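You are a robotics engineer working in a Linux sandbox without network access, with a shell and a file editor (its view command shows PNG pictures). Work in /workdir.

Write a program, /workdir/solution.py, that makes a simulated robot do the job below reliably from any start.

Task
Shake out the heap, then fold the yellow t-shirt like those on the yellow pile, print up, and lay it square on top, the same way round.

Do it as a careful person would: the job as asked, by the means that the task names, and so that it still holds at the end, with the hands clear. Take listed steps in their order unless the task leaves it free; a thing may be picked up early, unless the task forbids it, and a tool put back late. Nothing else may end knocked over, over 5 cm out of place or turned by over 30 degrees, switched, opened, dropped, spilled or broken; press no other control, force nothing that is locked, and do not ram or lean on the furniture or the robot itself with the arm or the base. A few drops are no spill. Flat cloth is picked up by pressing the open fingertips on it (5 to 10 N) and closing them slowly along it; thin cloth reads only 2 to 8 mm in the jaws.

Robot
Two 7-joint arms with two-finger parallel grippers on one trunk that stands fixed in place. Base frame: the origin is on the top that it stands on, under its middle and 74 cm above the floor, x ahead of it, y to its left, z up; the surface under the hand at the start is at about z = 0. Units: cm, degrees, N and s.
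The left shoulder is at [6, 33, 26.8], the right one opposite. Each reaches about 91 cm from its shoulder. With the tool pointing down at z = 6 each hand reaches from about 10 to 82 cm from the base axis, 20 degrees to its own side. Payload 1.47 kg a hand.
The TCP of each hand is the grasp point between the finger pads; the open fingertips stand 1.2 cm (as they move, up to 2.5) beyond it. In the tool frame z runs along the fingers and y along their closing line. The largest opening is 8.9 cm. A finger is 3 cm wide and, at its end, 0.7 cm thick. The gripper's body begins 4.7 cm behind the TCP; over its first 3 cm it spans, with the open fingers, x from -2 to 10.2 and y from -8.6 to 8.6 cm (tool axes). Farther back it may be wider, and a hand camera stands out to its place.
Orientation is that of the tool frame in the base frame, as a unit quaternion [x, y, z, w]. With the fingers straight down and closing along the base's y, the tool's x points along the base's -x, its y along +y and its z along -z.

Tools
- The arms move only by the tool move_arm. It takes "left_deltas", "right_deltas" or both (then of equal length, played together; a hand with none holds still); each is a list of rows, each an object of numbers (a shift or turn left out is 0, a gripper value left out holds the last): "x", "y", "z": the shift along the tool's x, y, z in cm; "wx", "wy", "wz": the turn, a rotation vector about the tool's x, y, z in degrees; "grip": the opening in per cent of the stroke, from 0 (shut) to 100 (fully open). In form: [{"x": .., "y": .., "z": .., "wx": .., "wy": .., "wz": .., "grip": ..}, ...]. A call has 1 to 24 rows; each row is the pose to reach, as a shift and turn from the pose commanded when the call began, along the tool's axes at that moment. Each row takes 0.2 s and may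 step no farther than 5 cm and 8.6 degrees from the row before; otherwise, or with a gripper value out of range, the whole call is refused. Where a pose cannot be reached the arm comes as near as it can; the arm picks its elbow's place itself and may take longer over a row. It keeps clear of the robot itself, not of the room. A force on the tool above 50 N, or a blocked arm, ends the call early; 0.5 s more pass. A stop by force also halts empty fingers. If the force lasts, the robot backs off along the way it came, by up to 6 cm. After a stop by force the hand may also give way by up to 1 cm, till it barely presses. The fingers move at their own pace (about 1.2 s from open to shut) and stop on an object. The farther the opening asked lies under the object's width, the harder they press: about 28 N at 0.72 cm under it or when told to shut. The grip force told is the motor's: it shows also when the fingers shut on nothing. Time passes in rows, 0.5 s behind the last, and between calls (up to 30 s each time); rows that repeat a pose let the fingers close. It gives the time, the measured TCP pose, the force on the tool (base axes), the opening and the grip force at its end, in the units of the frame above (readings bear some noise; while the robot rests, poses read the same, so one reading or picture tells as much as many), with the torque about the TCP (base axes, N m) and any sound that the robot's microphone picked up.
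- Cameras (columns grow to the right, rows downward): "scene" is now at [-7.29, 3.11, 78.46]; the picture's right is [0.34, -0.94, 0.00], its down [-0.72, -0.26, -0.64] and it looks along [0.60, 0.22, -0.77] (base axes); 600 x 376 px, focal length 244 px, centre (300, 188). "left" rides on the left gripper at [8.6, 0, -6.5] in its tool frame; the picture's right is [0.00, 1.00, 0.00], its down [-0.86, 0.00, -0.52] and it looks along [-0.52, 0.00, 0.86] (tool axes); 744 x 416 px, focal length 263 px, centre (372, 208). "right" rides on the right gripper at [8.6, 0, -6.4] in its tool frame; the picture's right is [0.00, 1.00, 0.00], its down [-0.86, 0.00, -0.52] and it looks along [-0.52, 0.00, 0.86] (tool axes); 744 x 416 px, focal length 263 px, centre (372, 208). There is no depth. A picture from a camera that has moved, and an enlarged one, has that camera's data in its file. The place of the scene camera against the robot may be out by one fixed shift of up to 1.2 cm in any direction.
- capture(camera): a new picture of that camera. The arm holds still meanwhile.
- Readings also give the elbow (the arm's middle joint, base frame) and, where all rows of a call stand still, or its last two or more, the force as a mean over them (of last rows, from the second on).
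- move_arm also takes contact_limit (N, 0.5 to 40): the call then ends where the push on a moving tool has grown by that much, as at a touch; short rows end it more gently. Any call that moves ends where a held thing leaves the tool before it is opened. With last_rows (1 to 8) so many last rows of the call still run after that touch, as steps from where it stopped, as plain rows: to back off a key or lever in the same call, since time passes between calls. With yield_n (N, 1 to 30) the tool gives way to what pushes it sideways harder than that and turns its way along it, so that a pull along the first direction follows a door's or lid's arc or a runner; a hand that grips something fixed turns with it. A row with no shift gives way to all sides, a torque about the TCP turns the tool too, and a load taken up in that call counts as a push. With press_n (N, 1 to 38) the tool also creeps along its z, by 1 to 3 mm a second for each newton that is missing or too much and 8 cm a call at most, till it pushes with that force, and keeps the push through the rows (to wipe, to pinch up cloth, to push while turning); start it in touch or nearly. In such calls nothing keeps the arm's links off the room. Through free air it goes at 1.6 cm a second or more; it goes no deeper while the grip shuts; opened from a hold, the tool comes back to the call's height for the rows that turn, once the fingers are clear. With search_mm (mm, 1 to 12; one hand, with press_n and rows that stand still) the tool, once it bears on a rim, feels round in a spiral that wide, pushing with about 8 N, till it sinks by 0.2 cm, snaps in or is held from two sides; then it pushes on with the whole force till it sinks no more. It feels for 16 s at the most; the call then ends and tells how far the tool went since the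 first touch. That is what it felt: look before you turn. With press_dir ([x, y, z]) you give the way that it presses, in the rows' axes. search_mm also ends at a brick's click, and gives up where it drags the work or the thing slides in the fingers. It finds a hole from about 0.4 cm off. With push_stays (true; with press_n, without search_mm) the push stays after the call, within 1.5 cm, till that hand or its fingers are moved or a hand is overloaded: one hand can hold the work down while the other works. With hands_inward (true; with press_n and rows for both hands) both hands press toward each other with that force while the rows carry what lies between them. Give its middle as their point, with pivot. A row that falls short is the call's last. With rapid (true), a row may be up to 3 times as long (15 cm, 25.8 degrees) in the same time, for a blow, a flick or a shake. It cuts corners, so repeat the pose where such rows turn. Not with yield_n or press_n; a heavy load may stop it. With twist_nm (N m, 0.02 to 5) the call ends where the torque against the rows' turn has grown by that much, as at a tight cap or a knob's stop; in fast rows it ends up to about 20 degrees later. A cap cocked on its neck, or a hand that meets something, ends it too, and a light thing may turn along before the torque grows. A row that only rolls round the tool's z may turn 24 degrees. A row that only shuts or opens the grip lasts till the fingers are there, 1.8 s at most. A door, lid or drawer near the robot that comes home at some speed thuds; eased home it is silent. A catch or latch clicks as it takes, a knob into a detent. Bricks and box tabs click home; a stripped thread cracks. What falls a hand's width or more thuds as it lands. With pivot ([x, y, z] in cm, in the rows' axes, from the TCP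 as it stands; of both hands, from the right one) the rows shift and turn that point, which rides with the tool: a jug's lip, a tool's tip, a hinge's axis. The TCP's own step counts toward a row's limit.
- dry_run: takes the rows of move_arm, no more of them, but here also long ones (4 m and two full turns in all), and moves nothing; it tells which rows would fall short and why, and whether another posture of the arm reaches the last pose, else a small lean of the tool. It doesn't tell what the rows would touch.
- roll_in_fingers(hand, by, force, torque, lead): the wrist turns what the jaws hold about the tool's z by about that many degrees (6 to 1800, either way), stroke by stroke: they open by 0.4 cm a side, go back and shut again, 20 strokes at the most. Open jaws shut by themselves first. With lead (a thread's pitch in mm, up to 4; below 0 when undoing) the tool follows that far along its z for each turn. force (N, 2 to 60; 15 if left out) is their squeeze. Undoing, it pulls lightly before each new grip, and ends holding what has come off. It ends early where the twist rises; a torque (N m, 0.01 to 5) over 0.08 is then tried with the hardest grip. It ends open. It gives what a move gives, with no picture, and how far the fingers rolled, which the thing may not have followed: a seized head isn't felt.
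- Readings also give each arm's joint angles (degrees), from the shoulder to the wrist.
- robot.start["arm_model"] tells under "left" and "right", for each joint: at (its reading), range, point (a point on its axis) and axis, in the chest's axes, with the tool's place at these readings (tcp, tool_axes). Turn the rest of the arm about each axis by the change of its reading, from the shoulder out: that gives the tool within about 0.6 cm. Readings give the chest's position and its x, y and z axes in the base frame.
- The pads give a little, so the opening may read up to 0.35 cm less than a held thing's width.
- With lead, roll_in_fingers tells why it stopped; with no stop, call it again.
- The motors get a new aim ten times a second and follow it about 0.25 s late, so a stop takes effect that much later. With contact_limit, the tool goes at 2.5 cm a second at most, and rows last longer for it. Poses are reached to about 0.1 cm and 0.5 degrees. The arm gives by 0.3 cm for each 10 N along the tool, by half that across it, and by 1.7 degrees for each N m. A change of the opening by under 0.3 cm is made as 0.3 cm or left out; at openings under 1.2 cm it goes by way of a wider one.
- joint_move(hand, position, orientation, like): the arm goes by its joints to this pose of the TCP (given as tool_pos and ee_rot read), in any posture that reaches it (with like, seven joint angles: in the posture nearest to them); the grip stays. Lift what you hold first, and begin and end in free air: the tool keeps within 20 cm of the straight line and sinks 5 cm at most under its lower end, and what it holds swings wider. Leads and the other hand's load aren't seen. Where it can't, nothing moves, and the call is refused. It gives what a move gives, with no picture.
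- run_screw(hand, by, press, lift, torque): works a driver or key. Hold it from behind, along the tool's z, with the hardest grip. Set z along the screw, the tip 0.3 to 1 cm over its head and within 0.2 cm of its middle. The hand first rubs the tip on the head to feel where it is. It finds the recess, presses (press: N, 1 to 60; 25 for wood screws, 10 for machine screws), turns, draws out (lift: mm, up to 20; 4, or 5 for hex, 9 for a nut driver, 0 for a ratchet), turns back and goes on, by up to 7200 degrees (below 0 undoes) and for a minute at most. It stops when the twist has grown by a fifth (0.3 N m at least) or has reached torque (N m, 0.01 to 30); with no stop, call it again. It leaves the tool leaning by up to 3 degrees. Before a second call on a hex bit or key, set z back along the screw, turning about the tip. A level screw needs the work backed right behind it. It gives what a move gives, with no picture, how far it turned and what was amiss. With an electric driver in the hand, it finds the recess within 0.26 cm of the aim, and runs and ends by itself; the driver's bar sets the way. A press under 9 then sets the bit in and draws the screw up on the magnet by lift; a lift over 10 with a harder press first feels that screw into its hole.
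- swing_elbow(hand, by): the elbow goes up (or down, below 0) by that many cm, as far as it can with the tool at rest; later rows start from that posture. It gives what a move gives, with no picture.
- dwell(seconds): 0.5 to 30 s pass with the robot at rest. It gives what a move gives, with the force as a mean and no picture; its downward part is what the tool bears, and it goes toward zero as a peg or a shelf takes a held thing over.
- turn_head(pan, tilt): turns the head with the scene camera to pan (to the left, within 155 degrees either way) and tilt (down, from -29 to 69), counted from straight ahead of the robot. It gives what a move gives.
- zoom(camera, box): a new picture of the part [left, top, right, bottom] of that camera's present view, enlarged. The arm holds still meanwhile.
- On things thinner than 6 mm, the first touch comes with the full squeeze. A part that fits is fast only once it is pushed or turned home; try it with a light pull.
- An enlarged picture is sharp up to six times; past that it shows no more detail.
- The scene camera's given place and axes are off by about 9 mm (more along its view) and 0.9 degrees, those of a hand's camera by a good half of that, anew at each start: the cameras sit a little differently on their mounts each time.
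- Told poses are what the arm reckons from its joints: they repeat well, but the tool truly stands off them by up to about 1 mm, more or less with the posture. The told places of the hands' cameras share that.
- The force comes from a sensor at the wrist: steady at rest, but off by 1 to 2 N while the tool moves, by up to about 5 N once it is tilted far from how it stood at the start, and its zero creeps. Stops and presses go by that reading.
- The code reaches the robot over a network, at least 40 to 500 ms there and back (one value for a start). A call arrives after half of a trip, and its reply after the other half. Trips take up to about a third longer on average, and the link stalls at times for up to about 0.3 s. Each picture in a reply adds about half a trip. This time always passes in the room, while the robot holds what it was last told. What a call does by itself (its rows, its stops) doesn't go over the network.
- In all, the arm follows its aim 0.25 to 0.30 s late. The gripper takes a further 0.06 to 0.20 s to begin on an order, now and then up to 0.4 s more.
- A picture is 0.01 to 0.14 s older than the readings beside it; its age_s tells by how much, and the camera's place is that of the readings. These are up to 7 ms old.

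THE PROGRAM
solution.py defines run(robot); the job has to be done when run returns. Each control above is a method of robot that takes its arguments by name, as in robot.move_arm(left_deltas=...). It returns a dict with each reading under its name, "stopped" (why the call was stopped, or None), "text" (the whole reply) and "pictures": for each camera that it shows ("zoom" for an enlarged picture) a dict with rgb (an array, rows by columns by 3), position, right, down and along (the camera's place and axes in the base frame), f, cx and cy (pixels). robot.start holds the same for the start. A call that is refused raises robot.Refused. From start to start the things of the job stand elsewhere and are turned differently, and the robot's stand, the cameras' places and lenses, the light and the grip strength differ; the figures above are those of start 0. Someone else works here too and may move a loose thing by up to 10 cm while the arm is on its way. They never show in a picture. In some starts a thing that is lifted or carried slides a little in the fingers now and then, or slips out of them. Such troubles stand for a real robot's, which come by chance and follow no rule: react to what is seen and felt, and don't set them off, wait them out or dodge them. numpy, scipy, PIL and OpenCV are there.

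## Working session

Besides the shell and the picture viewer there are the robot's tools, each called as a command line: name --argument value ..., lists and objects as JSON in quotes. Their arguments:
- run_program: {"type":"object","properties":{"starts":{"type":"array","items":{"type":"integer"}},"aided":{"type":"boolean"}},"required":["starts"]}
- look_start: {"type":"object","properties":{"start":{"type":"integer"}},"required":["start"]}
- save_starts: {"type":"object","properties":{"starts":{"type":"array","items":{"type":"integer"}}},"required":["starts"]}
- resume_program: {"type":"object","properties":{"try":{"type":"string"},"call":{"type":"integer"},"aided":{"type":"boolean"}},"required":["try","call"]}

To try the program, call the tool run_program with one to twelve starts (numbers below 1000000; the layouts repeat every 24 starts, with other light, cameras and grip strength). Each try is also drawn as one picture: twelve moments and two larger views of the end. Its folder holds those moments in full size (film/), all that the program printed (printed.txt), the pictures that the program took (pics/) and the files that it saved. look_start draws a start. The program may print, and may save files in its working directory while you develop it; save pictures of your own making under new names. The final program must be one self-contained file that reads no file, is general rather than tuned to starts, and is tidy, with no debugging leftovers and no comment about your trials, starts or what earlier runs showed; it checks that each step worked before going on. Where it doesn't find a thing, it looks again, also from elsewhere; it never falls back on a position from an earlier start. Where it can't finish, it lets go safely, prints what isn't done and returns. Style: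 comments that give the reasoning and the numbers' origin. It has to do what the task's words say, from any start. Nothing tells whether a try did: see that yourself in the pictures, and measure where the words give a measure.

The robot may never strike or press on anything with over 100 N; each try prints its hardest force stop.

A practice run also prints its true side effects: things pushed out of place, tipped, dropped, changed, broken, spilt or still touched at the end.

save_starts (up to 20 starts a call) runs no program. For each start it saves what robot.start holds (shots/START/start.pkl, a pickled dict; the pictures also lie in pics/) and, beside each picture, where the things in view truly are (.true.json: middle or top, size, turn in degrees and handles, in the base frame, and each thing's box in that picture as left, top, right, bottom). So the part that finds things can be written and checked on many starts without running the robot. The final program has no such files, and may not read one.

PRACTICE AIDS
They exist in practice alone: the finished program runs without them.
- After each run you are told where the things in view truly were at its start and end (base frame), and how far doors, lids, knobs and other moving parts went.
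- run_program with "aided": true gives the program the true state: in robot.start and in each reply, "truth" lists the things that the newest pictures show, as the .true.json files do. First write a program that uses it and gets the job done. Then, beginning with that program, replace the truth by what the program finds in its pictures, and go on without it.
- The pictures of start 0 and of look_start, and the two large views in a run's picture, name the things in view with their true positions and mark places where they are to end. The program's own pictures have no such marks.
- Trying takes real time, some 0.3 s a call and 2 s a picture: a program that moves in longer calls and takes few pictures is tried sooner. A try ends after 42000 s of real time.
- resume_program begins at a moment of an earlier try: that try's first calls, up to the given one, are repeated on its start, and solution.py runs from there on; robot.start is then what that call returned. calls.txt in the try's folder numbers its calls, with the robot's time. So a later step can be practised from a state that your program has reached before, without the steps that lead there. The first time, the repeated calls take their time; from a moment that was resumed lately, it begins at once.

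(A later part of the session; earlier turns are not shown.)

```bash
cd /workdir; cat src/b_see.py src/b_see2.py
```

```text
# -------------------------------------------------------------------- vision

def project(picture, points):
    d = np.asarray(points, float) - picture["position"]
    depth = np.maximum(d @ picture["along"], 1e-3)
    return np.stack([picture["cx"] + picture["f"] * (d @ picture["right"]) / depth,
                     picture["cy"] + picture["f"] * (d @ picture["down"]) / depth], -1)


def unproject(picture, pixels, z):
    pixels = np.asarray(pixels, float)
    ray = picture["along"] + ((pixels[..., :1] - picture["cx"]) * picture["right"]
                              + (pixels[..., 1:] - picture["cy"]) * picture["down"]) / picture["f"]
    return picture["position"] + ray * (z - picture["position"][2]) / np.minimum(ray[..., 2:], -1e-3)


def log_colour(picture, blur=0.8):
    """Logarithms of red, green and blue: their differences depend little on light and shade."""
    return np.moveaxis(np.log(cv2.GaussianBlur(picture["rgb"].astype(np.float32), (0, 0), blur) + 4), -1, 0)


def sample(picture, layer, points, outside=np.nan):
    """Values of a per-pixel layer where the picture shows a grid of points."""
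    pixels = (project(picture, points) - 0.5).astype(np.float32)
    return cv2.remap(layer.astype(np.float32), pixels[..., 0], pixels[..., 1], cv2.INTER_LINEAR,
                     borderValue=outside)


TABLE_SIZE = (80, 120)  # measured in plan views of the top


def find_room(pictures):
    """Fits the table's rectangle. Walls and floor are both warmer in colour than the grey top,
    so red over blue steps up across each of its edges, by 0.06 at the least."""
    ticks = np.arange(-110.0, 110.5)
    grid = np.stack(np.meshgrid(ticks, ticks, [0.0], indexing="ij"), -1)[:, :, 0]
    slopes = []
    for picture in pictures:
        red, _, blue = log_colour(picture, 1.0)
        warmth = cv2.GaussianBlur(sample(picture, red - blue, grid), (5, 5), 1.0)
        slope = np.nan_to_num(np.stack(np.gradient(warmth), -1))
        # Capped, so that the length of an edge counts and not its contrast.
        slopes.append(slope / np.maximum(norm(slope), 0.02)[..., None])
    slope = np.sum(slopes, 0).astype(np.float32)
    middle = len(ticks) // 2

    def fit(angle):
        turn = cv2.getRotationMatrix2D((middle, middle), -angle, 1)
        turned = cv2.warpAffine(slope, turn, slope.shape[:2]) @ np.array([along(angle), along(angle + 90)]).T
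        steps = turned * (abs(turned) > 0.9 * norm(turned)[..., None])
        score = 0
        for k in (0, 1):
            # Sum along each side, for every place of the rectangle's low corner.
            sums = np.cumsum(steps[..., k], 1 - k)
            (a, b), size = np.ogrid[middle - 45:middle, middle - 95:middle - 30], TABLE_SIZE
            sides = sums[a + size[0], b + size[1]] - sums[a + size[0], b] - sums[a, b + size[1]] + sums[a, b]
            score = score + sides
        i, j = np.unravel_index(np.argmax(score), score.shape)
        return score[i, j], angle, vec(i - 45, j - 95)

    _, angle, _ = max((fit(a) for a in np.arange(-66, 24, 3.0)), key=lambda f: f[0])
    _, angle, low = max((fit(a) for a in angle + np.arange(-2, 2.1, 0.5)), key=lambda f: f[0])
    return Room(angle, low, low + TABLE_SIZE)


def yellow_mask(picture):
    """Green squared over red times blue is e^0.55 on the shirts and about e^0.06 on the table."""
    red, green, blue = log_colour(picture)
    mask = (2 * green - red - blue > 0.3) & (red - green > -0.6) & (green > np.log(22))
    return cv2.morphologyEx(mask.astype(np.uint8), cv2.MORPH_OPEN, np.ones((3, 3), np.uint8))


def other_things(picture, room):
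    """Table points covered by something strongly coloured that is not yellow."""
    red, green, blue = log_colour(picture, 1.5)
    grid = at_height(lattice(np.arange(-60, 90, 2), np.arange(-90, 70, 2)), 1.5)
    tint = sample(picture, np.where(green > np.log(18), red + blue - 2 * green, 0), grid, 0)
    return grid[ndimage.binary_opening((tint > 0.3) & (room.inside(grid) > 2), np.ones((2, 2)))][:, :2]


def resample(outline, step):
    closed = np.r_[outline, outline[:1]]
    run = np.r_[0, np.cumsum(norm(np.diff(closed, axis=0)))]
    return np.stack([np.interp(np.arange(0, run[-1], step), run, c) for c in closed.T], -1)


NUDGES = np.array(list(product((0, -1, 1), repeat=3))) * (1, 1, 3)


def laid_out(places, points):
    """Local points in each of many frames, given as (x, y, angle)."""
    return places[:, None, :2] + points @ np.stack([along(places[:, 2] - 90), along(places[:, 2])], 1)


def best_place(misfit, places):
    """Improves guesses of (x, y, angle) in ever smaller steps; gives the best with its misfit."""
    for step in (1.5, 1.5, 1, 1, 0.5, 0.5, 0.25, 0.25, 0.12):
        tries = places[:, None] + step * NUDGES
        places = tries[np.arange(len(tries)), misfit(tries.reshape(-1, 3)).reshape(len(tries), -1).argmin(1)]
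    misfits = misfit(places)
    return misfits.min(), places[misfits.argmin()]


class Shape:
    """An area in plan view."""

    CELL, STEP, MARGIN = 0.25, 0.3, 20.0

    def __init__(self, corners):
        self.outline = resample(corners, self.STEP)
        self.low = self.outline.min(0) - self.MARGIN
        self.mask = np.zeros(((np.ptp(self.outline, axis=0) + 2 * self.MARGIN) / self.CELL).astype(int), np.uint8)
        cv2.fillPoly(self.mask, [np.round((self.outline - self.low)[:, ::-1] / self.CELL * 16).astype(np.int32)], 1, shift=4)
        self.points = self.low + np.argwhere(self.mask) * self.CELL
        self.area, self.centre = len(self.points) * self.CELL ** 2, self.points.mean(0)
        inner, outer = (cv2.distanceTransform(m, cv2.DIST_L2, 5) for m in (self.mask, 1 - self.mask))
        self.distance = (outer - inner) * self.CELL

    def outside(self, points):
        """How far points lie outside the rim (negative: inside)."""
        cells = np.moveaxis((np.asarray(points) - self.low) / self.CELL, -1, 0)
        return ndimage.map_coordinates(self.distance, cells.reshape(2, -1), order=1, mode="nearest").reshape(cells.shape[1:])

    def covers(self, points):
        return (self.outside(points) < 0).astype(float)

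    def inward(self, points, radius=3.0):
        """The way into the cloth from rim points, and the share of a disc round them that is
        cloth: a half on a straight edge, a quarter at a square corner."""
        disc = lattice(*[np.linspace(-radius, radius, 16)] * 2).reshape(-1, 2)
        disc = disc[norm(disc) < radius]
        inside = self.covers(np.asarray(points)[..., None, :] + disc)
        return unit(inside @ disc), inside.mean(-1)

    def tips(self):
        """The rim's outward corners, the sharpest first."""
        share = ndimage.gaussian_filter1d(self.inward(self.outline)[1], 1.0, mode="wrap")
        found = np.flatnonzero((share <= ndimage.minimum_filter1d(share, 21, mode="wrap")) & (share < 0.41))
        return self.outline[found[np.argsort(share[found])]]

    def farthest(self, measure):
        """The rim point with the greatest measure; a corner counts up to 3 cm more than an edge."""
        return self.outline[np.argmax(measure(self.outline) - 12 * self.inward(self.outline)[1])]

    def ends(self):
        first = self.farthest(lambda p: norm(p[:, None] - p[::5]).max(1))
        return first, self.farthest(lambda p: norm(p - first))

    def settle(self, frames, points):
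        """From the best of some guesses, the frame that puts its local points on the rim."""
        places = np.array([(*frame.origin, frame.angle) for frame in frames])
        _, place = best_place(lambda tries: np.minimum(abs(self.outside(laid_out(tries, points))), 2).mean(-1), places)
        return Frame(place[:2], place[2])

    def rim_from(self, frame, start, way):
        """The last cloth on the way out from a point, all in a frame."""
        ray = start + np.arange(0, 30, 0.1)[:, None] * way
        return ray[np.flatnonzero(np.r_[True, self.outside(frame.world(ray[1:])) < 0])[-1]]

    def box(self):
        """The tightest rectangle: middle, sides, heading of the first side, share that is cloth."""
        middle, sides, angle = cv2.minAreaRect(self.outline.astype(np.float32))
        return vec(*middle), vec(*sides), angle, self.area / max(np.prod(sides), 1)


class Patch(Shape):
    """A yellow area of a picture, taken to lie at a given height."""

    def __init__(self, picture, contour, z):
        super().__init__(unproject(picture, contour + 0.5, z)[:, :2])
        self.picture, self.z = picture, z
        height, width = picture["rgb"].shape[:2]
        self.cut = bool((contour < 2).any() or (contour > (width - 3, height - 3)).any())

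    def printed(self):
        """The points that show the green print: red is below green there, well above on yellow."""
        red, green, _ = log_colour(self.picture)
        points = self.points[ndimage.binary_erosion(self.mask, iterations=4)[self.mask > 0]]
        hue = sample(self.picture, red - green, at_height(points, self.z)[:, None, :][::2], 9)[:, 0]
        return points[::2][hue < np.median(hue) - 0.28]


def patches(picture, room, z):
    """The yellow areas on the table, the largest first."""
    found = []
    for contour in cv2.findContours(yellow_mask(picture), cv2.RETR_EXTERNAL, cv2.CHAIN_APPROX_NONE)[0]:
        points = unproject(picture, contour[:, 0] + 0.5, z)[:, :2]
        if len(points) > 30 and np.mean(room.inside(points) > -3) > 0.7 and np.ptp(points, axis=0).max() < 120:
            if cv2.contourArea(points.astype(np.float32)) > 25:
                found.append(Patch(picture, contour[:, 0], z))
    return sorted(found, key=lambda patch: -patch.area)


def realign(patch, picture, point, near=9.0):
    """How far the cloth round a point lies from where the patch has it, as a hand camera sees
    it from near, and the share of that view which then agrees."""
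    slack, cell = 6.5, Patch.CELL
    ticks = np.arange(-near, near + 0.01, cell)
    layer = 2.0 * yellow_mask(picture) - 1
    layer[int(picture["cy"] + 0.15 * picture["f"]):] = 0  # the fingers stand below this row
    seen = sample(picture, layer, at_height(point + lattice(ticks, ticks), patch.z), 0)
    ticks = np.arange(-near - slack, near + slack + 0.01, cell)
    expected = (2 * patch.covers(point + lattice(ticks, ticks)) - 1).astype(np.float32)
    match = cv2.matchTemplate(expected, seen, cv2.TM_CCORR) / max(abs(seen).sum(), 1)
    shifts = lattice(*[np.linspace(slack, -slack, len(match))] * 2)
    best = np.unravel_index(np.argmax(match - (norm(shifts) / near) ** 2 / 8), match.shape)
    return shifts[best], (1 + match[best]) / 2


FULL_PRINT = 60  # points of Patch.printed; the whole print gives about 130


class Packet(Frame):
    """A folded shirt: its middle, its heading toward the collar, its width and length."""

    def __init__(self, patch):
        middle, sides, angle, self.fill = patch.box()
        green = patch.printed()
        if patch.cut or len(green) < FULL_PRINT:
            raise Trouble("no whole folded shirt with a print is in view")
        # The print lies nearer to the fold than to the collar.
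        quarter = int(np.round((heading(middle - green.mean(0)) - angle) / 90))
        super().__init__(middle, wrap(angle + 90 * quarter))
        self.length, self.width = sides[quarter % 2], sides[1 - quarter % 2]
        self.patch = patch
        # A box would follow one side if the sides are not parallel, so the middle line is fitted.
        ys = np.linspace(-0.36, 0.3, 6) * self.length
        for _ in range(2):
            self.sides = np.array([[patch.rim_from(self, vec(0, y), vec(k, 0))[0] for k in (-1, 1)] for y in ys])
            slope, x = np.polyfit(ys, self.sides.mean(1), 1)
            super().__init__(self.world((x, 0)), self.angle - np.degrees(np.arctan(slope)))
        edge = np.mean([patch.rim_from(self, vec(x, 0), vec(0, -1))[1] for x in (-2, 0, 2)])
        self.fold = Frame(self.world((0, edge)), self.angle)


# The open shirt, measured in plan views, in cm from the middle of its hem.
HEM_CORNER, ARMPIT, CUFF, SLEEVE_TIP = vec(15.3, 0), vec(15.6, 26.4), vec(19.2, 25.3), vec(24.2, 33)
SHOULDER_END, COLLAR, LENGTH, PRINT_MIDDLE = vec(14, 39.7), vec(6.6, 42.7), 43.7, vec(0, 29)
HALF_PATTERN = np.array([HEM_CORNER, ARMPIT, CUFF, SLEEVE_TIP, SHOULDER_END, COLLAR, (5.2, LENGTH), (2.5, 42.2)])
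PATTERN = Shape(np.r_[HALF_PATTERN, HALF_PATTERN[::-1] * (-1, 1)])


class Shirt(Frame):
    """The pattern laid on a patch, open or doubled over along one straight edge of the patch,
    as a shirt lies after it was put down from two hands. The frame is that of the collar's side.
    misfit is the mean distance between the two rims."""

    def __init__(self, patch):
        self.patch, self.green = patch, patch.printed()
        hull = cv2.approxPolyDP(cv2.convexHull(patch.outline.astype(np.float32)), 1.2, True)[:, 0].astype(float)
        edges = sorted(zip(hull, np.roll(hull, 1, 0)), key=lambda edge: -norm(edge[0] - edge[1]))[:2]
        fits = [self.fit(*edge, lost) for edge in edges for lost in (0, 3)] + [self.fit(*edges[0], 6)]
        self.misfit, (x, y, angle), self.crease = min(fits, key=lambda fit: fit[0])
        super().__init__(vec(x, y) - PATTERN.centre[1] * along(angle), angle)
        if self.crease.local(self.world((0, LENGTH)))[1] < 0:
            super().__init__(self.crease.world(self.crease.local(self.origin) * (1, -1)), wrap(2 * self.crease.angle - 180 - angle))

    def fit(self, a, b, lost):
        """lost is the width of cloth, on each side of the crease, that is rolled up in it."""
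        patch = self.patch
        crease = Frame(a, heading(b - a) + 90)
        crease = Frame(a, crease.angle + 180 * (crease.local(patch.centre)[1] < 0))
        rim = patch.outline[::6]
        rim = rim[crease.local(rim)[:, 1] > 1.5]
        crease = Frame(crease.world((0, -lost)), crease.angle)
        rims = np.array([rim, crease.world(crease.local(rim) * (1, -1))])
        pattern = np.r_[PATTERN.outline[::7], [PRINT_MIDDLE]] - PATTERN.centre

        def misfit(places):
            axes = np.stack([along(places[:, 2] - 90), along(places[:, 2])], 1)
            laid = crease.local(laid_out(places, pattern))
            laid[..., 1] = np.maximum(abs(laid[..., 1]), lost)
            laid = crease.world(laid)
            over = np.clip(patch.outside(laid), 0, 5).mean(-1) + lost / 10
            if len(self.green) > 20:
                over += 0.2 * np.clip(norm(laid[:, -1] - np.median(self.green, 0)) - 3.5, 0, 6)
            local = (rims[:, None] - places[:, None, :2]) @ axes.transpose(0, 2, 1) + PATTERN.centre
            return over + np.minimum(abs(PATTERN.outside(local).min(0)), 5).mean(-1)

        # The shirt's middle lies near the patch, or up to half its depth nearer to the crease.
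        x, y = crease.local(patch.centre)
        middles = crease.world(lattice(x + np.arange(-9, 9.1, 3), np.arange(-1, y + 4, 3)).reshape(-1, 2))
        places = np.array([(*middle, angle) for middle in middles for angle in range(0, 360, 10)])
        return *best_place(misfit, places[np.argsort(misfit(places))[:12]]), crease

    def placed(self, points):
        """Where points of the pattern lie, those beyond the crease doubled back."""
        laid = self.crease.local(self.world(points))
        laid[..., 1] = abs(laid[..., 1])
        return self.crease.world(laid)

    def lies_free(self, point):
        """Whether no other part lies on or under a point of the pattern."""
        mirrored = self.crease.world(self.crease.local(self.world(point)) * (1, -1))
        return PATTERN.outside(self.local(mirrored)) > 2.5

    def top_grips(self):
        """A point of the rim on each side of the collar, as far out on the sleeve as lies free,
        and how far they are apart on the open shirt; None if a side has no such point."""
        rim, grips, span = self.patch.outline, [], 0.0
        corners = self.patch.inward(rim)[1]
        for k in (1, -1):
            edge = np.linspace(SLEEVE_TIP, SHOULDER_END, 4) * (k, 1)
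            depths = self.crease.local(self.world(np.r_[edge, [CUFF * (k, 1)]]))[:, 1]
            if depths.min() < 4 and depths.max() > -4:
                # The crease runs out through this sleeve, so the shirt ends there in a point.
                way = self.crease.axes[0] * np.sign((self.placed(edge[1]) - self.patch.centre) @ self.crease.axes[0])
                at_collar = norm(rim - self.placed(COLLAR * (k, 1))) < 4.5
                grip = rim[np.argmax(rim @ way - 12 * corners - norm(rim - self.placed(edge[0])) / 3 - 9 * at_collar)]
                point = edge[np.argmin(norm(self.placed(edge) - grip))]
            else:
                point = next((p for p in edge if self.lies_free(p)), None)
                if point is None:
                    return None
                grip = rim[np.argmin(norm(rim - self.placed(point)) + 20 * corners * (abs(point[0]) == SLEEVE_TIP[0]))]
            if norm(grip - self.placed(point)) > 8:
                return None
            grips.append(grip)
            span += abs(point[0])
        return grips, span

    def free_corner(self, point):
        """Where a corner of the pattern can be pinched with no other part on or under it, or None."""
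        place = self.crease.local(self.world(point))
        rim = self.patch.outline[norm(self.patch.outline - self.placed(point)) < 5]
        if len(rim) and (abs(place[1]) < 5 or self.lies_free(point)):
            shares = self.patch.inward(rim)[1]
            if shares.min() < 0.42:
                return rim[np.argmin(shares + norm(rim - self.placed(point)) / 60)]
        return None


# The hem and 12 cm of each side, which is short of where a sleeve may lie.
LOWER_BODY = np.r_[np.c_[np.linspace(-1, 1, 21) * HEM_CORNER[0], np.zeros(21)],
                   lattice(vec(-1, 1) * HEM_CORNER[0], np.arange(1.5, 12.1, 1.5)).reshape(-1, 2)]


def find_hem(patch):
    """The shirt's frame, if its hem lies straight between two square corners; otherwise None."""
    found = []
    for tip, k in product(patch.tips(), (1, -1)):
        angle = heading(patch.inward(tip, 7.0)[0]) - 45 * k
        frame = patch.settle([Frame(tip - k * HEM_CORNER[0] * along(angle - 90), angle)], LOWER_BODY)
        rim = frame.local(patch.outline)
        gaps = np.r_[patch.outside(frame.world(LOWER_BODY)), PATTERN.outside(rim[rim[:, 1] < 11])]
        if frame.local(patch.centre)[1] > 14 and patch.area > 900:
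            found.append((abs(gaps).max(), frame))
    misfit, frame = min(found, key=lambda fit: fit[0], default=(9, None))
    return frame if misfit < 2.8 else None


class Style:
    crease, tuck_step = (8.6, 7.6), 3.0
    grip_lean, opening, bite, up_lean, lean, overhang, low, lay_step = 8, 60, 3.8, 50, 50, 2.0, 0.7, 2.5


def crease_x(y):
    """Where the sides are folded: to the pile's width, less the roll of the fold. The hem end,
    which comes to lie underneath, is a little narrower so that it does not show."""
    return np.interp(y, (0, LENGTH), Style.crease)


def outline_after(sides):
    """The rim of the shirt with these sides folded in, without the sleeve of an open side."""
    x, y = PATTERN.outline[::5].T
    folded = np.isin(np.sign(x), sides)
    limit = np.where(folded, crease_x(y), 99)
    return np.c_[np.clip(x, -limit, limit), y][folded | (abs(x) < 11) | (y < 20)]


class FaceUp(Frame):
    """The shirt lying print up, with none, one or both of its sides folded under.
    open_sides are those still to be folded; flaw says why it cannot be folded, if so."""

    def __init__(self, patch):
        self.patch, green, fits = patch, patch.printed(), []
        middle = np.median(green, 0) if len(green) else patch.centre
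        guesses = np.array([(*middle, angle) for angle in range(0, 360, 6)])
        for sides in ((), (1,), (-1,), (1, -1)):
            points = outline_after(sides) - PRINT_MIDDLE

            def misfit(places):
                return np.minimum(abs(patch.outside(laid_out(places, points))), 2).mean(-1)

            fits.append(best_place(misfit, guesses[np.argsort(misfit(guesses))[:3]]))
        self.misfit, (x, y, angle) = min(fits, key=lambda fit: fit[0])
        super().__init__(vec(x, y) - PRINT_MIDDLE[1] * along(angle), wrap(angle))
        x, y = self.local(patch.outline).T
        self.open_sides = [k for k in (1, -1) if (k * x).max() > 10.8]
        self.neck = y[abs(x) < 8].max(initial=0)
        strip = outline_after((1, -1))
        gaps, ends = patch.outside(self.world(strip)), abs(strip[:, 0]) < 7
        self.flaw = None
        if len(green) < FULL_PRINT or norm(self.local(middle) - PRINT_MIDDLE) > 3:
            self.flaw = "its print does not show in its place"
        elif self.misfit > 0.85 or abs(gaps[ends]).max() > 2.8:
            self.flaw = "it does not lie straight"
        elif gaps[abs(strip[:, 1] - 20) < 18].max() > 1.8:
            self.flaw = "a side is folded too far"
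        self.gaps = gaps
```

```bash
cd /workdir; cat src/a_geo.py; cat src/y_log.py src/z16.py
```

```text
from collections import namedtuple
from itertools import permutations, product

import cv2
import numpy as np
from scipy import ndimage
from scipy.spatial.distance import cdist
from scipy.spatial.transform import Rotation

LEFT, RIGHT = "left", "right"
HANDS = (LEFT, RIGHT)
OTHER = {LEFT: RIGHT, RIGHT: LEFT}
SIDE = {LEFT: 1, RIGHT: -1}
SHOULDER = {LEFT: np.array([6.0, 33.0, 26.8]), RIGHT: np.array([6.0, -33.0, 26.8])}
UP = np.array([0.0, 0.0, 1.0])


class Trouble(Exception):
    """A step did not work; the text says what was seen or felt."""


# ------------------------------------------------------------------ geometry

def vec(*values):
    return np.array(values, float)


def norm(v):
    return np.linalg.norm(v, axis=-1)


def unit(v):
    v = np.asarray(v, float)
    return v / np.maximum(norm(v), 1e-9)[..., None]


def wrap(angle, half=180.0):
    return (angle + half) % (2 * half) - half


def heading(v):
    return np.degrees(np.arctan2(v[..., 1], v[..., 0]))


def along(angle):
    return np.stack([np.cos(np.radians(angle)), np.sin(np.radians(angle))], -1)


def lattice(first, second):
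    return np.stack(np.meshgrid(first, second, indexing="ij"), -1).astype(float)


def at_height(points, z):
    points = np.asarray(points, float)[..., :2]
    return np.concatenate([points, np.broadcast_to(z, points.shape[:-1])[..., None]], -1)


def subdivide(path, parts):
    """Cuts each leg of a path (its last axis but one) into equal parts."""
    t = np.arange(parts)[:, None] / parts
    legs = path[..., :-1, None, :] * (1 - t) + path[..., 1:, None, :] * t
    return np.concatenate([legs.reshape(path.shape[:-2] + (-1, path.shape[-1])), path[..., -1:, :]], -2)


class Frame:
    """A place on the table. Local points are (across, ahead), with an optional height."""

    def __init__(self, origin, angle):
        self.origin, self.angle = np.asarray(origin, float), angle
        self.axes = np.array([along(angle - 90), along(angle)])

    def world(self, points):
        points = np.array(points, float)
        points[..., :2] = self.origin + points[..., :2] @ self.axes
        return points

    def local(self, points):
        return (np.asarray(points)[..., :2] - self.origin) @ self.axes.T


def bearing(hand, point):
    """The heading from the shoulder. It runs on through the inner side and past the back,
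    as the arm goes there between the mast and its own base, away from the walls."""
    inward = -60 * SIDE[hand]
    return inward + wrap(heading(np.asarray(point)[..., :2] - SHOULDER[hand][:2]) - inward)


# A pose is [x, y, z, yaw, lean_x, lean_y]: yaw is the heading of the tool's x (the
# camera's side), lean is the way and the angle by which the fingers leave the vertical.
# Yaw is kept within 180 degrees of the hand's bearing from its shoulder, so that a
# straight blend of two poses never winds the last joint through its stop.

def pose(hand, xy, z, yaw=None, lean=(0.0, 0.0)):
    out = bearing(hand, xy)
    return np.r_[xy[:2], z, out if yaw is None else out + wrap(yaw - out), lean]


def raised(poses, dz):
    return poses + vec(0, 0, dz, 0, 0, 0)


def shifted(poses, shift):
    return poses + np.r_[shift, 0, 0, 0, 0]


def tool_axes(poses):
    poses = np.asarray(poses)
    tilt = np.stack([poses[..., 5], -poses[..., 4], 0 * poses[..., 4]], -1).reshape(-1, 3)
    c, s = along(poses[..., 3]).reshape(-1, 2).T
    upright = np.array([[c, s, 0 * c], [s, -c, 0 * c], [0 * c, 0 * c, 0 * c - 1]]).transpose(2, 0, 1)
    return (Rotation.from_rotvec(tilt, degrees=True).as_matrix() @ upright).reshape(poses.shape[:-1] + (3, 3))


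def pose_of(hand, position, axes, last_joint):
    lean = unit(axes[..., :2, 2]) * np.degrees(np.arccos(np.clip(-axes[..., 2:, 2], -1, 1)))
    x = Rotation.from_rotvec(at_height(lean[..., ::-1] * (-1, 1), 0.0), degrees=True).apply(axes[..., 0].copy())
    about = bearing(hand, position) - last_joint
    return np.concatenate([position, (about + wrap(heading(x) - about))[..., None], lean], -1)


# From arm_model, with the arm straight up: the step to each joint from the one before. The joints
# turn about z and y by turns, and the left arm's readings count the z turns the other way.
JOINT_STEPS = np.array([(0, 0, 0), (0, 0, 0), (0, 0, 0), (5.25, 0, 29.3), (-7.75, 0, 0), (0, 0, 34.3), (-7.6, 0, 0)])
JOINT_RANGE = np.array([(-175, -116, -175, -3, -175, -95, -175), (175, 118, 175, 181, 175, 178, 175)])
JOINT_SENSE = {LEFT: vec(-1, 1, -1, 1, -1, 1, -1), RIGHT: np.ones(7)}
HAND_LENGTH, WRIST_STEP, WRIST_REACH = 24.6, 7.6, (13.5, 64.0)
# Arm and hand as balls: link, middle in that link's axes, radius. The arm's were laid over its
# pictures; the hand's follow its description, with the jaws half open and the camera at -x.
BALLS = np.array([
    (1, 0, 7, 0, 6), (1, 0, 6, 12, 4.5), (2, 3, 6, 22, 5), (3, 0, 0, 0, 5.5), (3, 0, -6.5, 0, 5.5),
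    (3, -7.75, -8.5, 7, 5), (3, -7.75, 0, 8, 5.3), (3, -7.75, 0, 18, 5.2), (4, 0, -8, 27.5, 3.8),
    (4, 0, -6.5, 34.3, 4.6), (5, 0, 0, 0, 4.8), (6, 0, 0, -4.5, 4.5), (6, 0, 0, 6, 5),
    (6, 0, 2, 14.6, 4), (6, 0, -2, 14.6, 4), (6, 0, 4.2, 19.1, 2.4), (6, 0, -4.2, 19.1, 2.4), (6, 0, 2, 25.4, 1.5),
    (6, 0, -2, 25.4, 1.5), (6, -8.6, 0, 17.6, 2.4), (6, -5.5, 0, 12.6, 2.2), (6, 5.5, 0, 11.6, 2.6)])
LINK, RADII = BALLS[:, 0].astype(int), BALLS[:, 4]


def links(hand, joints):
    """The places and axes of the seven links."""
    place, axes = SHOULDER[hand], np.eye(3)
    places, frames = [], []
    for k, step in enumerate(JOINT_STEPS):
        c, s = np.moveaxis(along(joints[..., k]), -1, 0)
        a, b = (2, 0) if k % 2 else (0, 1)
        turn = np.zeros(c.shape + (3, 3)) + np.eye(3)
        turn[..., a, a], turn[..., a, b], turn[..., b, a], turn[..., b, b] = c, -s, s, c
        place, axes = place + axes @ step, axes @ turn
        places.append(np.broadcast_to(place, c.shape + (3,)))
        frames.append(axes)
    return np.stack(places, -2), np.stack(frames, -3)


def tcp_of(hand, joints):
    places, frames = links(hand, joints)
    return places[..., 6, :] + HAND_LENGTH * frames[..., 6, :, 2]


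def poses_of(hand, joints):
    axes = links(hand, joints)[1][..., 6, :, :] * (-1, -1, 1)
    return pose_of(hand, tcp_of(hand, joints), axes, joints[..., 6])


def approach(hand, joints, poses, times, moving=np.ones(7)):
    """Steps the joints toward the poses by the least motion, which is how the robot does it."""
    goal = tool_axes(poses) * (-1, -1, 1)
    for _ in range(times):
        places, frames = links(hand, joints)
        pivots = np.where(np.arange(7)[:, None] % 2, frames[..., 1], frames[..., 2])
        tcp = places[..., 6, :] + HAND_LENGTH * pivots[..., 6, :]
        rates = np.concatenate([np.cross(pivots, tcp[..., None, :] - places) / 100, pivots], -1) * moving[:, None]
        miss = np.concatenate([(poses[..., :3] - tcp) / 100, np.cross(frames[..., 6, :, :], goal, axis=-2).sum(-1) / 2], -1)
        step = rates @ np.linalg.solve(np.swapaxes(rates, -1, -2) @ rates + 1e-4 * np.eye(6), miss[..., None])
        step = np.degrees(step[..., 0])
        joints = joints + step / np.maximum(abs(step).max(-1, keepdims=True) / 35, 1)
    return joints


def elbow_up(hand, poses):
    """The joints that give these poses with the elbow as high as the first joint's stop allows."""
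    out = bearing(hand, poses)
    guess = np.stack(np.broadcast_arrays(out, 0, 0, 110, 0, 70, out - poses[..., 3]), -1)
    joints = approach(hand, guess, poses, 6, vec(1, 1, 0, 1, 1, 1, 1))
    excess = joints[..., :1] - np.clip(joints[..., :1], -156, 156)
    if excess.any():
        joints = approach(hand, joints + excess * vec(-1, 0, 1, 0, 0, 0, 0), poses, 3, vec(0, 1, 1, 1, 1, 1, 1))
    return joints


def joints_along(hand, paths, joints=None):
    """The joints at each pose of the paths, setting out from given ones or with the elbow up."""
    joints = elbow_up(hand, paths[..., 0, :]) if joints is None else np.broadcast_to(joints, paths.shape[:-2] + (7,))
    found = []
    for poses in np.moveaxis(paths, -2, 0):
        joints = approach(hand, joints, poses, 2)
        found.append(joints)
    return np.stack(found, -2)


def balls_of(hand, joints):
    places, frames = links(hand, joints)
    return places[..., LINK, :] + np.einsum("...bij,bj->...bi", frames[..., LINK, :, :], BALLS[:, 1:4])


def within_reach(hand, poses):
    """Leans the tool from or toward the shoulder as little as brings the wrist into reach."""
    leans = np.array(sorted(range(-20, 51, 5), key=abs), float)
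    tries = np.repeat(poses[..., None, :], len(leans), -2)
    tries[..., 4:] += along(bearing(hand, poses))[..., None, :] * leans[:, None]
    lean = np.radians(norm(tries[..., 4:]))[..., None]
    fingers = np.concatenate([unit(tries[..., 4:]) * np.sin(lean), -np.cos(lean)], -1)
    flange = tries[..., :3] - HAND_LENGTH * fingers
    side = at_height(along(bearing(hand, flange) + 90), 0.0)
    span = norm(flange - WRIST_STEP * unit(np.cross(fingers, side)) - SHOULDER[hand])
    # A wrist right over the shoulder would spin the first joint, so 10 cm are kept from there.
    margin = np.min([span - WRIST_REACH[0], WRIST_REACH[1] - span, norm(flange[..., :2] - SHOULDER[hand][:2]) - 10], 0)
    first = np.argmax(np.minimum(margin, 3), -1)
    return np.take_along_axis(tries, first[..., None, None], -2)[..., 0, :]


def gaps_between(left_joints, right_joints):
    """The least gap between the arms, for each pairing of a left path with a right one."""
    a = np.moveaxis(balls_of(LEFT, left_joints), 1, 0).astype(np.float32)
    b = np.moveaxis(balls_of(RIGHT, right_joints), 1, 0).astype(np.float32)
    a, b = a.reshape(len(a), -1, 3), b.reshape(len(b), -1, 3)
    squares = (a * a).sum(-1)[:, :, None] + (b * b).sum(-1)[:, None] - 2 * a @ b.transpose(0, 2, 1)
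    nearest = np.sqrt(np.maximum(squares.min(0), 0)).reshape(len(left_joints), len(RADII), len(right_joints), -1)
    return (nearest - RADII[:, None, None] - RADII).min((1, 3))


def post_gap(points, centre, radius, top):
    aside, above = norm(points[..., :2] - centre[:2]) - radius, points[..., 2] - top
    return np.hypot(np.maximum(aside, 0), np.maximum(above, 0)) + np.minimum(np.maximum(aside, above), 0)


class Room:
    """The table top as a rectangle: u runs to the long wall, v along it to the open end."""

    # Triangulated in the pictures: the walls stand 1 cm behind the top, and the window sill
    # juts 5 cm over it, 15 to 19 cm up, along the last 31 cm before the open end.
    WALL_GAP, SILL_DEPTH, SILL_LENGTH, SILL_Z = 1.0, 5.0, 31.0, (15.0, 19.0)

    def __init__(self, angle, low, high):
        self.angle, self.low, self.high = angle, vec(*low), vec(*high)
        self.doubt = 1.0  # how much nearer than measured the walls may be
        self.axes = np.array([along(angle), along(angle + 90)])

    def inside(self, points):
        """How far points are from the nearest edge of the top (negative: beyond it)."""
        uv = np.asarray(points)[..., :2] @ self.axes.T
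        return np.minimum(uv - self.low, self.high - uv).min(-1)

    def free(self, points):
        """How far table points are from an edge and from the feet of the robot."""
        feet = [norm(points[..., :2] - SHOULDER[h][:2]) - 6.5 for h in HANDS]
        return np.min(feet + [norm(points[..., :2] - vec(2, 0)) - 6, self.inside(points)], 0)

    def gaps(self, points):
        """How far points are from the walls and the sill."""
        u, v = np.moveaxis(points[..., :2] @ self.axes.T, -1, 0)
        z = points[..., 2]
        sill = norm(np.maximum(np.stack([self.high[0] - self.SILL_DEPTH - u, self.high[1] - self.SILL_LENGTH - v,
                                         np.maximum(self.SILL_Z[0] - z, z - self.SILL_Z[1])], -1), 0))
        return np.min([self.high[0] + self.WALL_GAP - u, v - self.low[1] + self.WALL_GAP, sill + self.WALL_GAP], 0) - self.doubt

    def clearance(self, hand, poses, joints, load=()):
        """The least room that hand and arm have, the ends of reach and of the joints included.
        A load is a set of balls (across the jaws, depth under the fingertips, radius)."""
        balls, (places, frames) = balls_of(hand, joints), links(hand, joints)
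        tcp = places[..., 6, :] + HAND_LENGTH * frames[..., 6, :, 2]
        radii = RADII
        for across, depth, radius in load:
            ball = tcp + 3 * frames[..., 6, :, 2] + across * unit(np.cross(frames[..., 6, :, 1], UP)) - depth * UP
            balls, radii = np.concatenate([balls, ball[..., None, :]], -2), np.r_[radii, radius]
        own = np.where(np.r_[LINK == 6, np.ones(len(load))], post_gap(balls, SHOULDER[hand], 6, 33), 99)
        robot = np.min([own, post_gap(balls, SHOULDER[OTHER[hand]], 8, 36),
                        post_gap(balls, vec(0, 0), 2.5, 90), post_gap(balls, vec(3, 0), 4.5, 10)], 0) - radii
        stops = np.minimum(joints - JOINT_RANGE[0], JOINT_RANGE[1] - joints).min(-1)
        # With the wrist straight two joints line up, and the arm may wind itself round them.
        guarded = np.min([robot[..., :len(RADII)].min(-1), WRIST_REACH[1] - norm(places[..., 5, :] - SHOULDER[hand]),
                          8 - 4 * norm(tcp - poses[..., :3]), stops / 3 - 1, joints[..., 5] / 3 - 1], 0)
        # The robot itself keeps within these bounds, so a near miss counts for less than at a wall.
        table = 2 * (balls[..., :len(RADII), 2] - RADII)[..., RADII > 2].min(-1)
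        return np.min([(self.gaps(balls) - radii).min(-1), table, robot[..., len(RADII):].min(-1, initial=99),
                       np.maximum(guarded, guarded / 4)], 0)

    def clearance_at(self, hand, poses):
        return self.clearance(hand, poses, elbow_up(hand, poses))


# ================================================================ trial harness (not part of the final program)
import pickle, time, traceback, json
HEAPS = [(51.2,29.5),(43.6,-3.6),(51.6,27.2),(43.6,5.2),(48.1,-4.7),(45.8,15.9),(46.5,0.1),(47.3,28.1),(47.4,11.3),(48.8,0.5),(46.3,-3.6),(52.1,34.9),
         (44.3,8.7),(37.4,29.2),(47.9,12.3),(43.1,-6.6),(38.4,22.8),(41.3,20.7),(47.0,16.0),(45.9,18.8),(39.7,24.8),(44.4,-4.0),(47.5,19.0),(37.8,2.5)]
class T:
    truth = {}; n = 0; k = 0; t0 = time.time(); tag = ''; job = None
def log(*a):
    with open('log.txt', 'a') as f: print(*[np.round(x, 1).tolist() if isinstance(x, (np.ndarray, float, np.floating)) else x for x in a], file=f)
def note_truth(r):
    by = {}
    for t in r.get('truth') or []: by.setdefault(t['name'], []).append(t)
    T.truth.update(by); return by
def shirt_truth(): return T.truth['yellow t-shirt'][0]
_call = Arms.call
def call(self, control, **a):
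    try: r = _call(self, control, **a)
    except Exception as e:
        log('REFUSED', control, repr(e)[:300]); raise
    T.n += 1; by = note_truth(r); L = self.last
    if control in ('capture', 'zoom'):
        name = a['camera'] if control == 'capture' else 'zoom'
        p = dict(r['pictures'][name]); T.k += 1
        p['jpg'] = cv2.imencode('.jpg', p.pop('rgb')[..., ::-1], [1, 96, cv2.IMWRITE_JPEG_SAMPLING_FACTOR, cv2.IMWRITE_JPEG_SAMPLING_FACTOR_444])[1].tobytes()
        p.update(truth=by, call=T.n, reading={k: v for k, v in L.items() if k not in ('pictures', 'text', 'truth', 'arm_model')})
        pickle.dump(p, open(f'p{T.k:03d}_{T.tag}_{name}.pkl', 'wb'))
        t = by.get('yellow t-shirt')
        log(f'[{T.n}] pic {T.k} {name}', *( ['TRUE', t[0].get('own_corners'), t[0].get('neck'), str(t[0].get('lies_open')), t[0].get('top_z')] if t else []))
    elif control != 'dry_run':
        out = [f"[{T.n} t={L['clock']} r={time.time()-T.t0:.0f}] {control[:4]}", {k: (np.round(v).astype(int).tolist() if k == 'like' else v) for k, v in a.items() if 'deltas' not in k and k not in ('position', 'orientation', 'hand')} or '']
        for h in HANDS:
            if h + '_deltas' in a or a.get('hand') == h:
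                p = self.pose(h); e = links(h, elbow_up(h, p))[0][3]
                out += [h[0].upper(), len(a.get(h + '_deltas', [])), p, 'w', L[h + '_gripper_width'], 'F', L[h + '_force'], 'el', int(norm(self.reading(h, 'elbow') - e)), 'c', float(self.room.clearance(h, p, self.joints(h))), 'j', np.round(self.reading(h, 'joint angles')).astype(int)]
        log(*out, 'STOPPED ' + str(r['stopped']) if r.get('stopped') else '')
    return r
Arms.call = call
def traced(cls, name, show=None):
    f = getattr(cls, name)
    def g(self, *a, **k):
        old, T.tag = T.tag, (name if name not in ('look', 'take', 'correction', 'look_down', 'measure_packet', 'trail', 'spread', 'fold_once') else T.tag + '-' + name[:4]); log('>>', name); t = time.process_time()
        try: r = f(self, *a, **k)
        except Trouble as e:
            log('<< TROUBLE', name, e); raise
        finally: T.tag = old
        if show: log('<<', name, *show(r), 'cpu', time.process_time() - t)
        return r
    setattr(cls, name, g)
def layout_of(robot):
    note_truth(robot.start)
    if 'yellow t-shirt' in T.truth: c = shirt_truth()['centre'][:2]
    else: c = None
    return None if c is None else int(np.argmin(norm(np.array(HEAPS) - c)))
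_need = need
def need(c):
    if c < 2: log('   need', float(c))
    T.needs.append(round(float(c), 1)); _need(c)
T.needs = []
_realign = realign
def realign(patch, picture, point, near):
    r = _realign(patch, picture, point, near); log('   realign', point, r[0], round(float(r[1]), 3)); return r
def peek(self, tag):
    old, T.tag = T.tag, tag
    try:
        h = RIGHT; p = self.arms.pose(h)
        self.picture(h)
        pic = self.scene(float(np.clip(np.round(heading(p[:2]) / 20) * 20, -150, 150)) if tag != 'lifted' else 0, 58)
        c = project(pic, p[:3] - (0, 0, 0 if tag == 'laid' else 10))
        box = np.clip(np.r_[c - (110, 70), c + (110, 70)], 0, (600, 376, 600, 376)).astype(int)
        if box[2] - box[0] > 30 and box[3] - box[1] > 30: self.arms.call('zoom', camera='scene', box=box.tolist())
    finally: T.tag = old
Job.peek = peek
for n in ('survey', 'look', 'take', 'shake_out', 'trail', 'spread', 'fold_once', 'fold_side', 'fold_across', 'move_packet', 'respread', 'recover', 'look_down', 'by_hem', 'by_sleeves', 'by_diagonal', 'fetch', 'set_down'): traced(Job, n)
traced(Job, 'best_carry', lambda r: [r[LEFT][[0, -1]], r[RIGHT][[0, -1]]])
traced(Job, 'measure_packet', lambda p: [p.origin, float(p.angle), p.width, p.length, round(p.fill, 3), 'print', p.local(np.median(p.patch.printed(), 0)), 'widths', np.ptp(p.sides, axis=1), 'top', shirt_truth()['top_z']])
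traced(Arms, 'joint_plan', lambda r: [float(r[0]), len(r[1])])
_foldable = Job.foldable
def foldable(self, s):
    r = _foldable(self, s)
    if s.misfit < 0.95 or r: log('   FACE', s.origin, float(s.angle), 'mis', round(s.misfit, 2), 'open', s.open_sides, 'neck', s.neck, 'gap', s.gaps.max(), s.flaw, r, *[np.array([s.patch.rim_from(s, vec(0, y), vec(k, 0))[0] for y in (3, 12, 21, 30, 38)]) for k in (-1, 1)])
    return r
Job.foldable = foldable
def hours(): return (time.time() - T.t0) / 3600 if not hasattr(T.job.arms.robot, 'swings') else T.job.arms.last['clock'] / 150
_further, _shake_out, _recover = Job.open_further, Job.shake_out, Job.recover
def open_further(self, *a):
    if hours() > 2.7: raise RuntimeError('too long')
    return _further(self, *a)
def shake_out(self, *a):
    if hours() > 2.3: raise RuntimeError('too long')
    return _shake_out(self, *a)
def recover(self):
    T.fails = getattr(T, 'fails', 0) + 1
    if T.fails > 5: raise RuntimeError('too many troubles')
    _recover(self)
Job.open_further, Job.shake_out, Job.recover = open_further, shake_out, recover
def peek(self, tag):
    old, T.tag = T.tag, tag
    try:
        p = self.arms.pose(RIGHT); self.picture(RIGHT)
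        if tag == 'gripped': return
        pan = float(np.clip(np.round(heading(p[:2]) / 20) * 20, -150, 150))
        pic = self.scene(*((pan, 58) if abs(pan) > 30 else (0, 58)))
        c = project(pic, p[:3] - (0, 0, 11))
        box = np.clip(np.r_[c - (100, 63), c + (100, 63)], 0, (600, 376, 600, 376)).astype(int)
        if box[2] - box[0] > 30 and box[3] - box[1] > 30: self.arms.call('zoom', camera='scene', box=box.tolist())
    finally: T.tag = old
Job.peek = peek
def result(job):
    T.tag = 'end'; job.look_down(RIGHT, job.pile.origin, 5.5, 38)
    t, p = shirt_truth(), max(T.truth['folded yellow t-shirt'], key=lambda t: t['centre'][2]); f = Frame(p['centre'][:2], p['yaw'] + 90)
    log('RESULT corners', f.local(np.array(t['corners'])), 'own', f.local(np.array(t['own_corners'])), 'neck', f.local(np.array(t['neck'])), 'top', t['top_z'], 'pile err', f.local(job.pile.origin), float(wrap(job.pile.angle - f.angle)))
    return round(t['top_z'] - 4.1, 1)
_carry_plan = carry_plan
def carry_plan(*a):
    p = _carry_plan(*a); T.up = p.paths[0]; return p
GRIPS = dict(flat=(0, 50, 3.2), eight=(8, 60, 3.8), slant=(22, 60, 3.5), scoop=(42, 70, 3.6), deep=(6, 80, 5.5), small=(6, 40, 2.3))
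CARRIES = dict(L0=(0, 0), L45=(45, 45), L65=(65, 65), late=(0, 55), L80=(80, 80))
LAYS = dict(slow=(0.7, 2.5), fast=(0.7, 4.5), low=(0.55, 3.5))
PLANS = {  # layout: crease, tuck step, first experiments
    0:  ((8.6, 7.6), 3.0, 'P eight L45 slow,B,T scoop L45 slow,T flat L65 low,T small late slow'),
    5:  ((8.3, 8.3), 4.6, 'P scoop L45 slow,B,T eight L65 fast,T deep L45 slow,T slant late slow'),
    17: ((9.2, 7.2), 3.0, 'P slant L65 slow,B,T flat L45 slow,T eight late low,T scoop L80 slow'),
    1:  ((8.6, 7.6), 8.0, 'P eight L65 slow,B,T slant L45 fast,T small L65 slow,T deep L65 slow'),
    4:  ((8.0, 7.6), 3.0, 'P flat late slow,B,T scoop L65 slow,T eight L45 low,T slant L80 slow'),
    12: ((8.6, 7.6), 4.6, 'P slant L45 low,B,T eight L80 slow,T scoop late fast,T flat L45 slow'),
    13: ((8.0, 7.6), 8.0, 'T eight L45 slow,T scoop L65 slow,T flat L0 slow,P eight L65 slow,B'),
    20: ((8.6, 7.6), 3.0, 'T scoop L45 slow,T eight late slow,T deep L65 slow,P flat L45 slow,B'),
    22: ((8.3, 8.3), 3.0, 'T flat L65 slow,T slant L45 low,T small L45 slow,P slant L65 fast,B'),
    3:  ((9.2, 7.2), 4.6, 'T slant L65 slow,T deep L45 fast,T eight L0 slow,P scoop L45 slow,B'),
    8:  ((8.6, 7.6), 3.0, 'T small L45 slow,T eight L80 slow,T scoop L45 low,P eight L45 slow,B'),
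    15: ((8.0, 7.2), 3.0, 'T eight late slow,T flat L45 fast,T slant L65 slow,P deep L65 slow,B'),
}
def stack(job, packet):
    steps, random, home, out = T.plan.split(','), np.random.default_rng(T.layout), packet.fold, []
    def look(fn, *a):
        try: return fn(*a)
        except Trouble as e:
            log('no packet', e); raise RuntimeError('packet lost')
    try:
        for k in range(14):
            if hours() > 3.55: break
            step = steps[k].split() if k < len(steps) else ['T', *(random.choice(list(d)) for d in (GRIPS, CARRIES, LAYS))]
            if step[0] == 'B': step = ['B', 'flat', 'L65', 'slow']
            (Style.grip_lean, Style.opening, Style.bite), (Style.up_lean, Style.lean), (Style.low, Style.lay_step) = GRIPS[step[1]], CARRIES[step[2]], LAYS[step[3]]
            log('EXPERIMENT', k, *step)
            try:
                if step[0] == 'P':
                    home = packet.fold; job.move_packet(packet.patch, packet.fold, 0.0, job.pile_fold(), PILE_TOP)
                    out.append(f'P{result(job)}'); continue
                if step[0] == 'B': job.move_packet(None, job.pile_fold(), PILE_TOP, home, 0.0)
                else: job.move_packet(packet.patch, packet.fold, 0.0, home, 0.0)
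            except Trouble as e:
                log('experiment failed', e); out.append('X')
                high = job.arms.holds(RIGHT) and job.arms.pose(RIGHT)[2] > 15
                if step[0] == 'B' or (high and norm(job.arms.pose(RIGHT)[:2] - T.up[-1, :2]) > 15): raise RuntimeError(str(e))
                if high: job.arms.play(job.arms.paced({RIGHT: raised(T.up[::-1], 1.0)}, 2.5))
                job.arms.let_go([RIGHT])
                if step[0] == 'P': steps[k + 1:k + 2] = [' '.join(['P', 'eight', 'L45', 'slow']), 'B']
            T.tag = 'after'; packet = look(job.measure_packet, RIGHT, home.world((0, 11.4)), 1.5); top = shirt_truth()['top_z']; out.append(f'{step[0]}{top}')
            if top > 4.5 and hours() < 3.55:
                try: packet = job.respread(packet); out.append(f"R{shirt_truth()['top_z']}")
                except Trouble as e:
                    log('respread failed', e); out.append('RX'); job.arms.let_go(HANDS); job.arms.park(); packet = look(job.measure_packet, RIGHT, home.world((0, 11.4)), 1.5)
    finally: print(*out)
Job.stack = stack
def run(robot):
    T.layout = s = layout_of(robot); Style.crease, Style.tuck_step, T.plan = PLANS.get(s, PLANS[0])
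    log('layout', s, PLANS.get(s)); T.job = job = Job(robot)
    _survey = job.survey
    def survey():
        _survey(); log('room', job.room.angle, job.room.low, job.room.high); log('pile truth', T.truth.get('folded yellow t-shirt'))
        log('places', [(round(float(w), 1), int(f.angle), f.world((0, 21)).round().tolist()) for w, f in job.flat_places])
    job.survey = survey
    try:
        job.work(); log('DONE', job.done)
    except Exception as e:
        log(traceback.format_exc()); print('failed:', repr(e)[:100])
        try: T.tag = 'fail'; job.scene(0, 58)
        except Exception: pass
    print(*job.done); log('NEEDS', sorted(T.needs)[:6])
```

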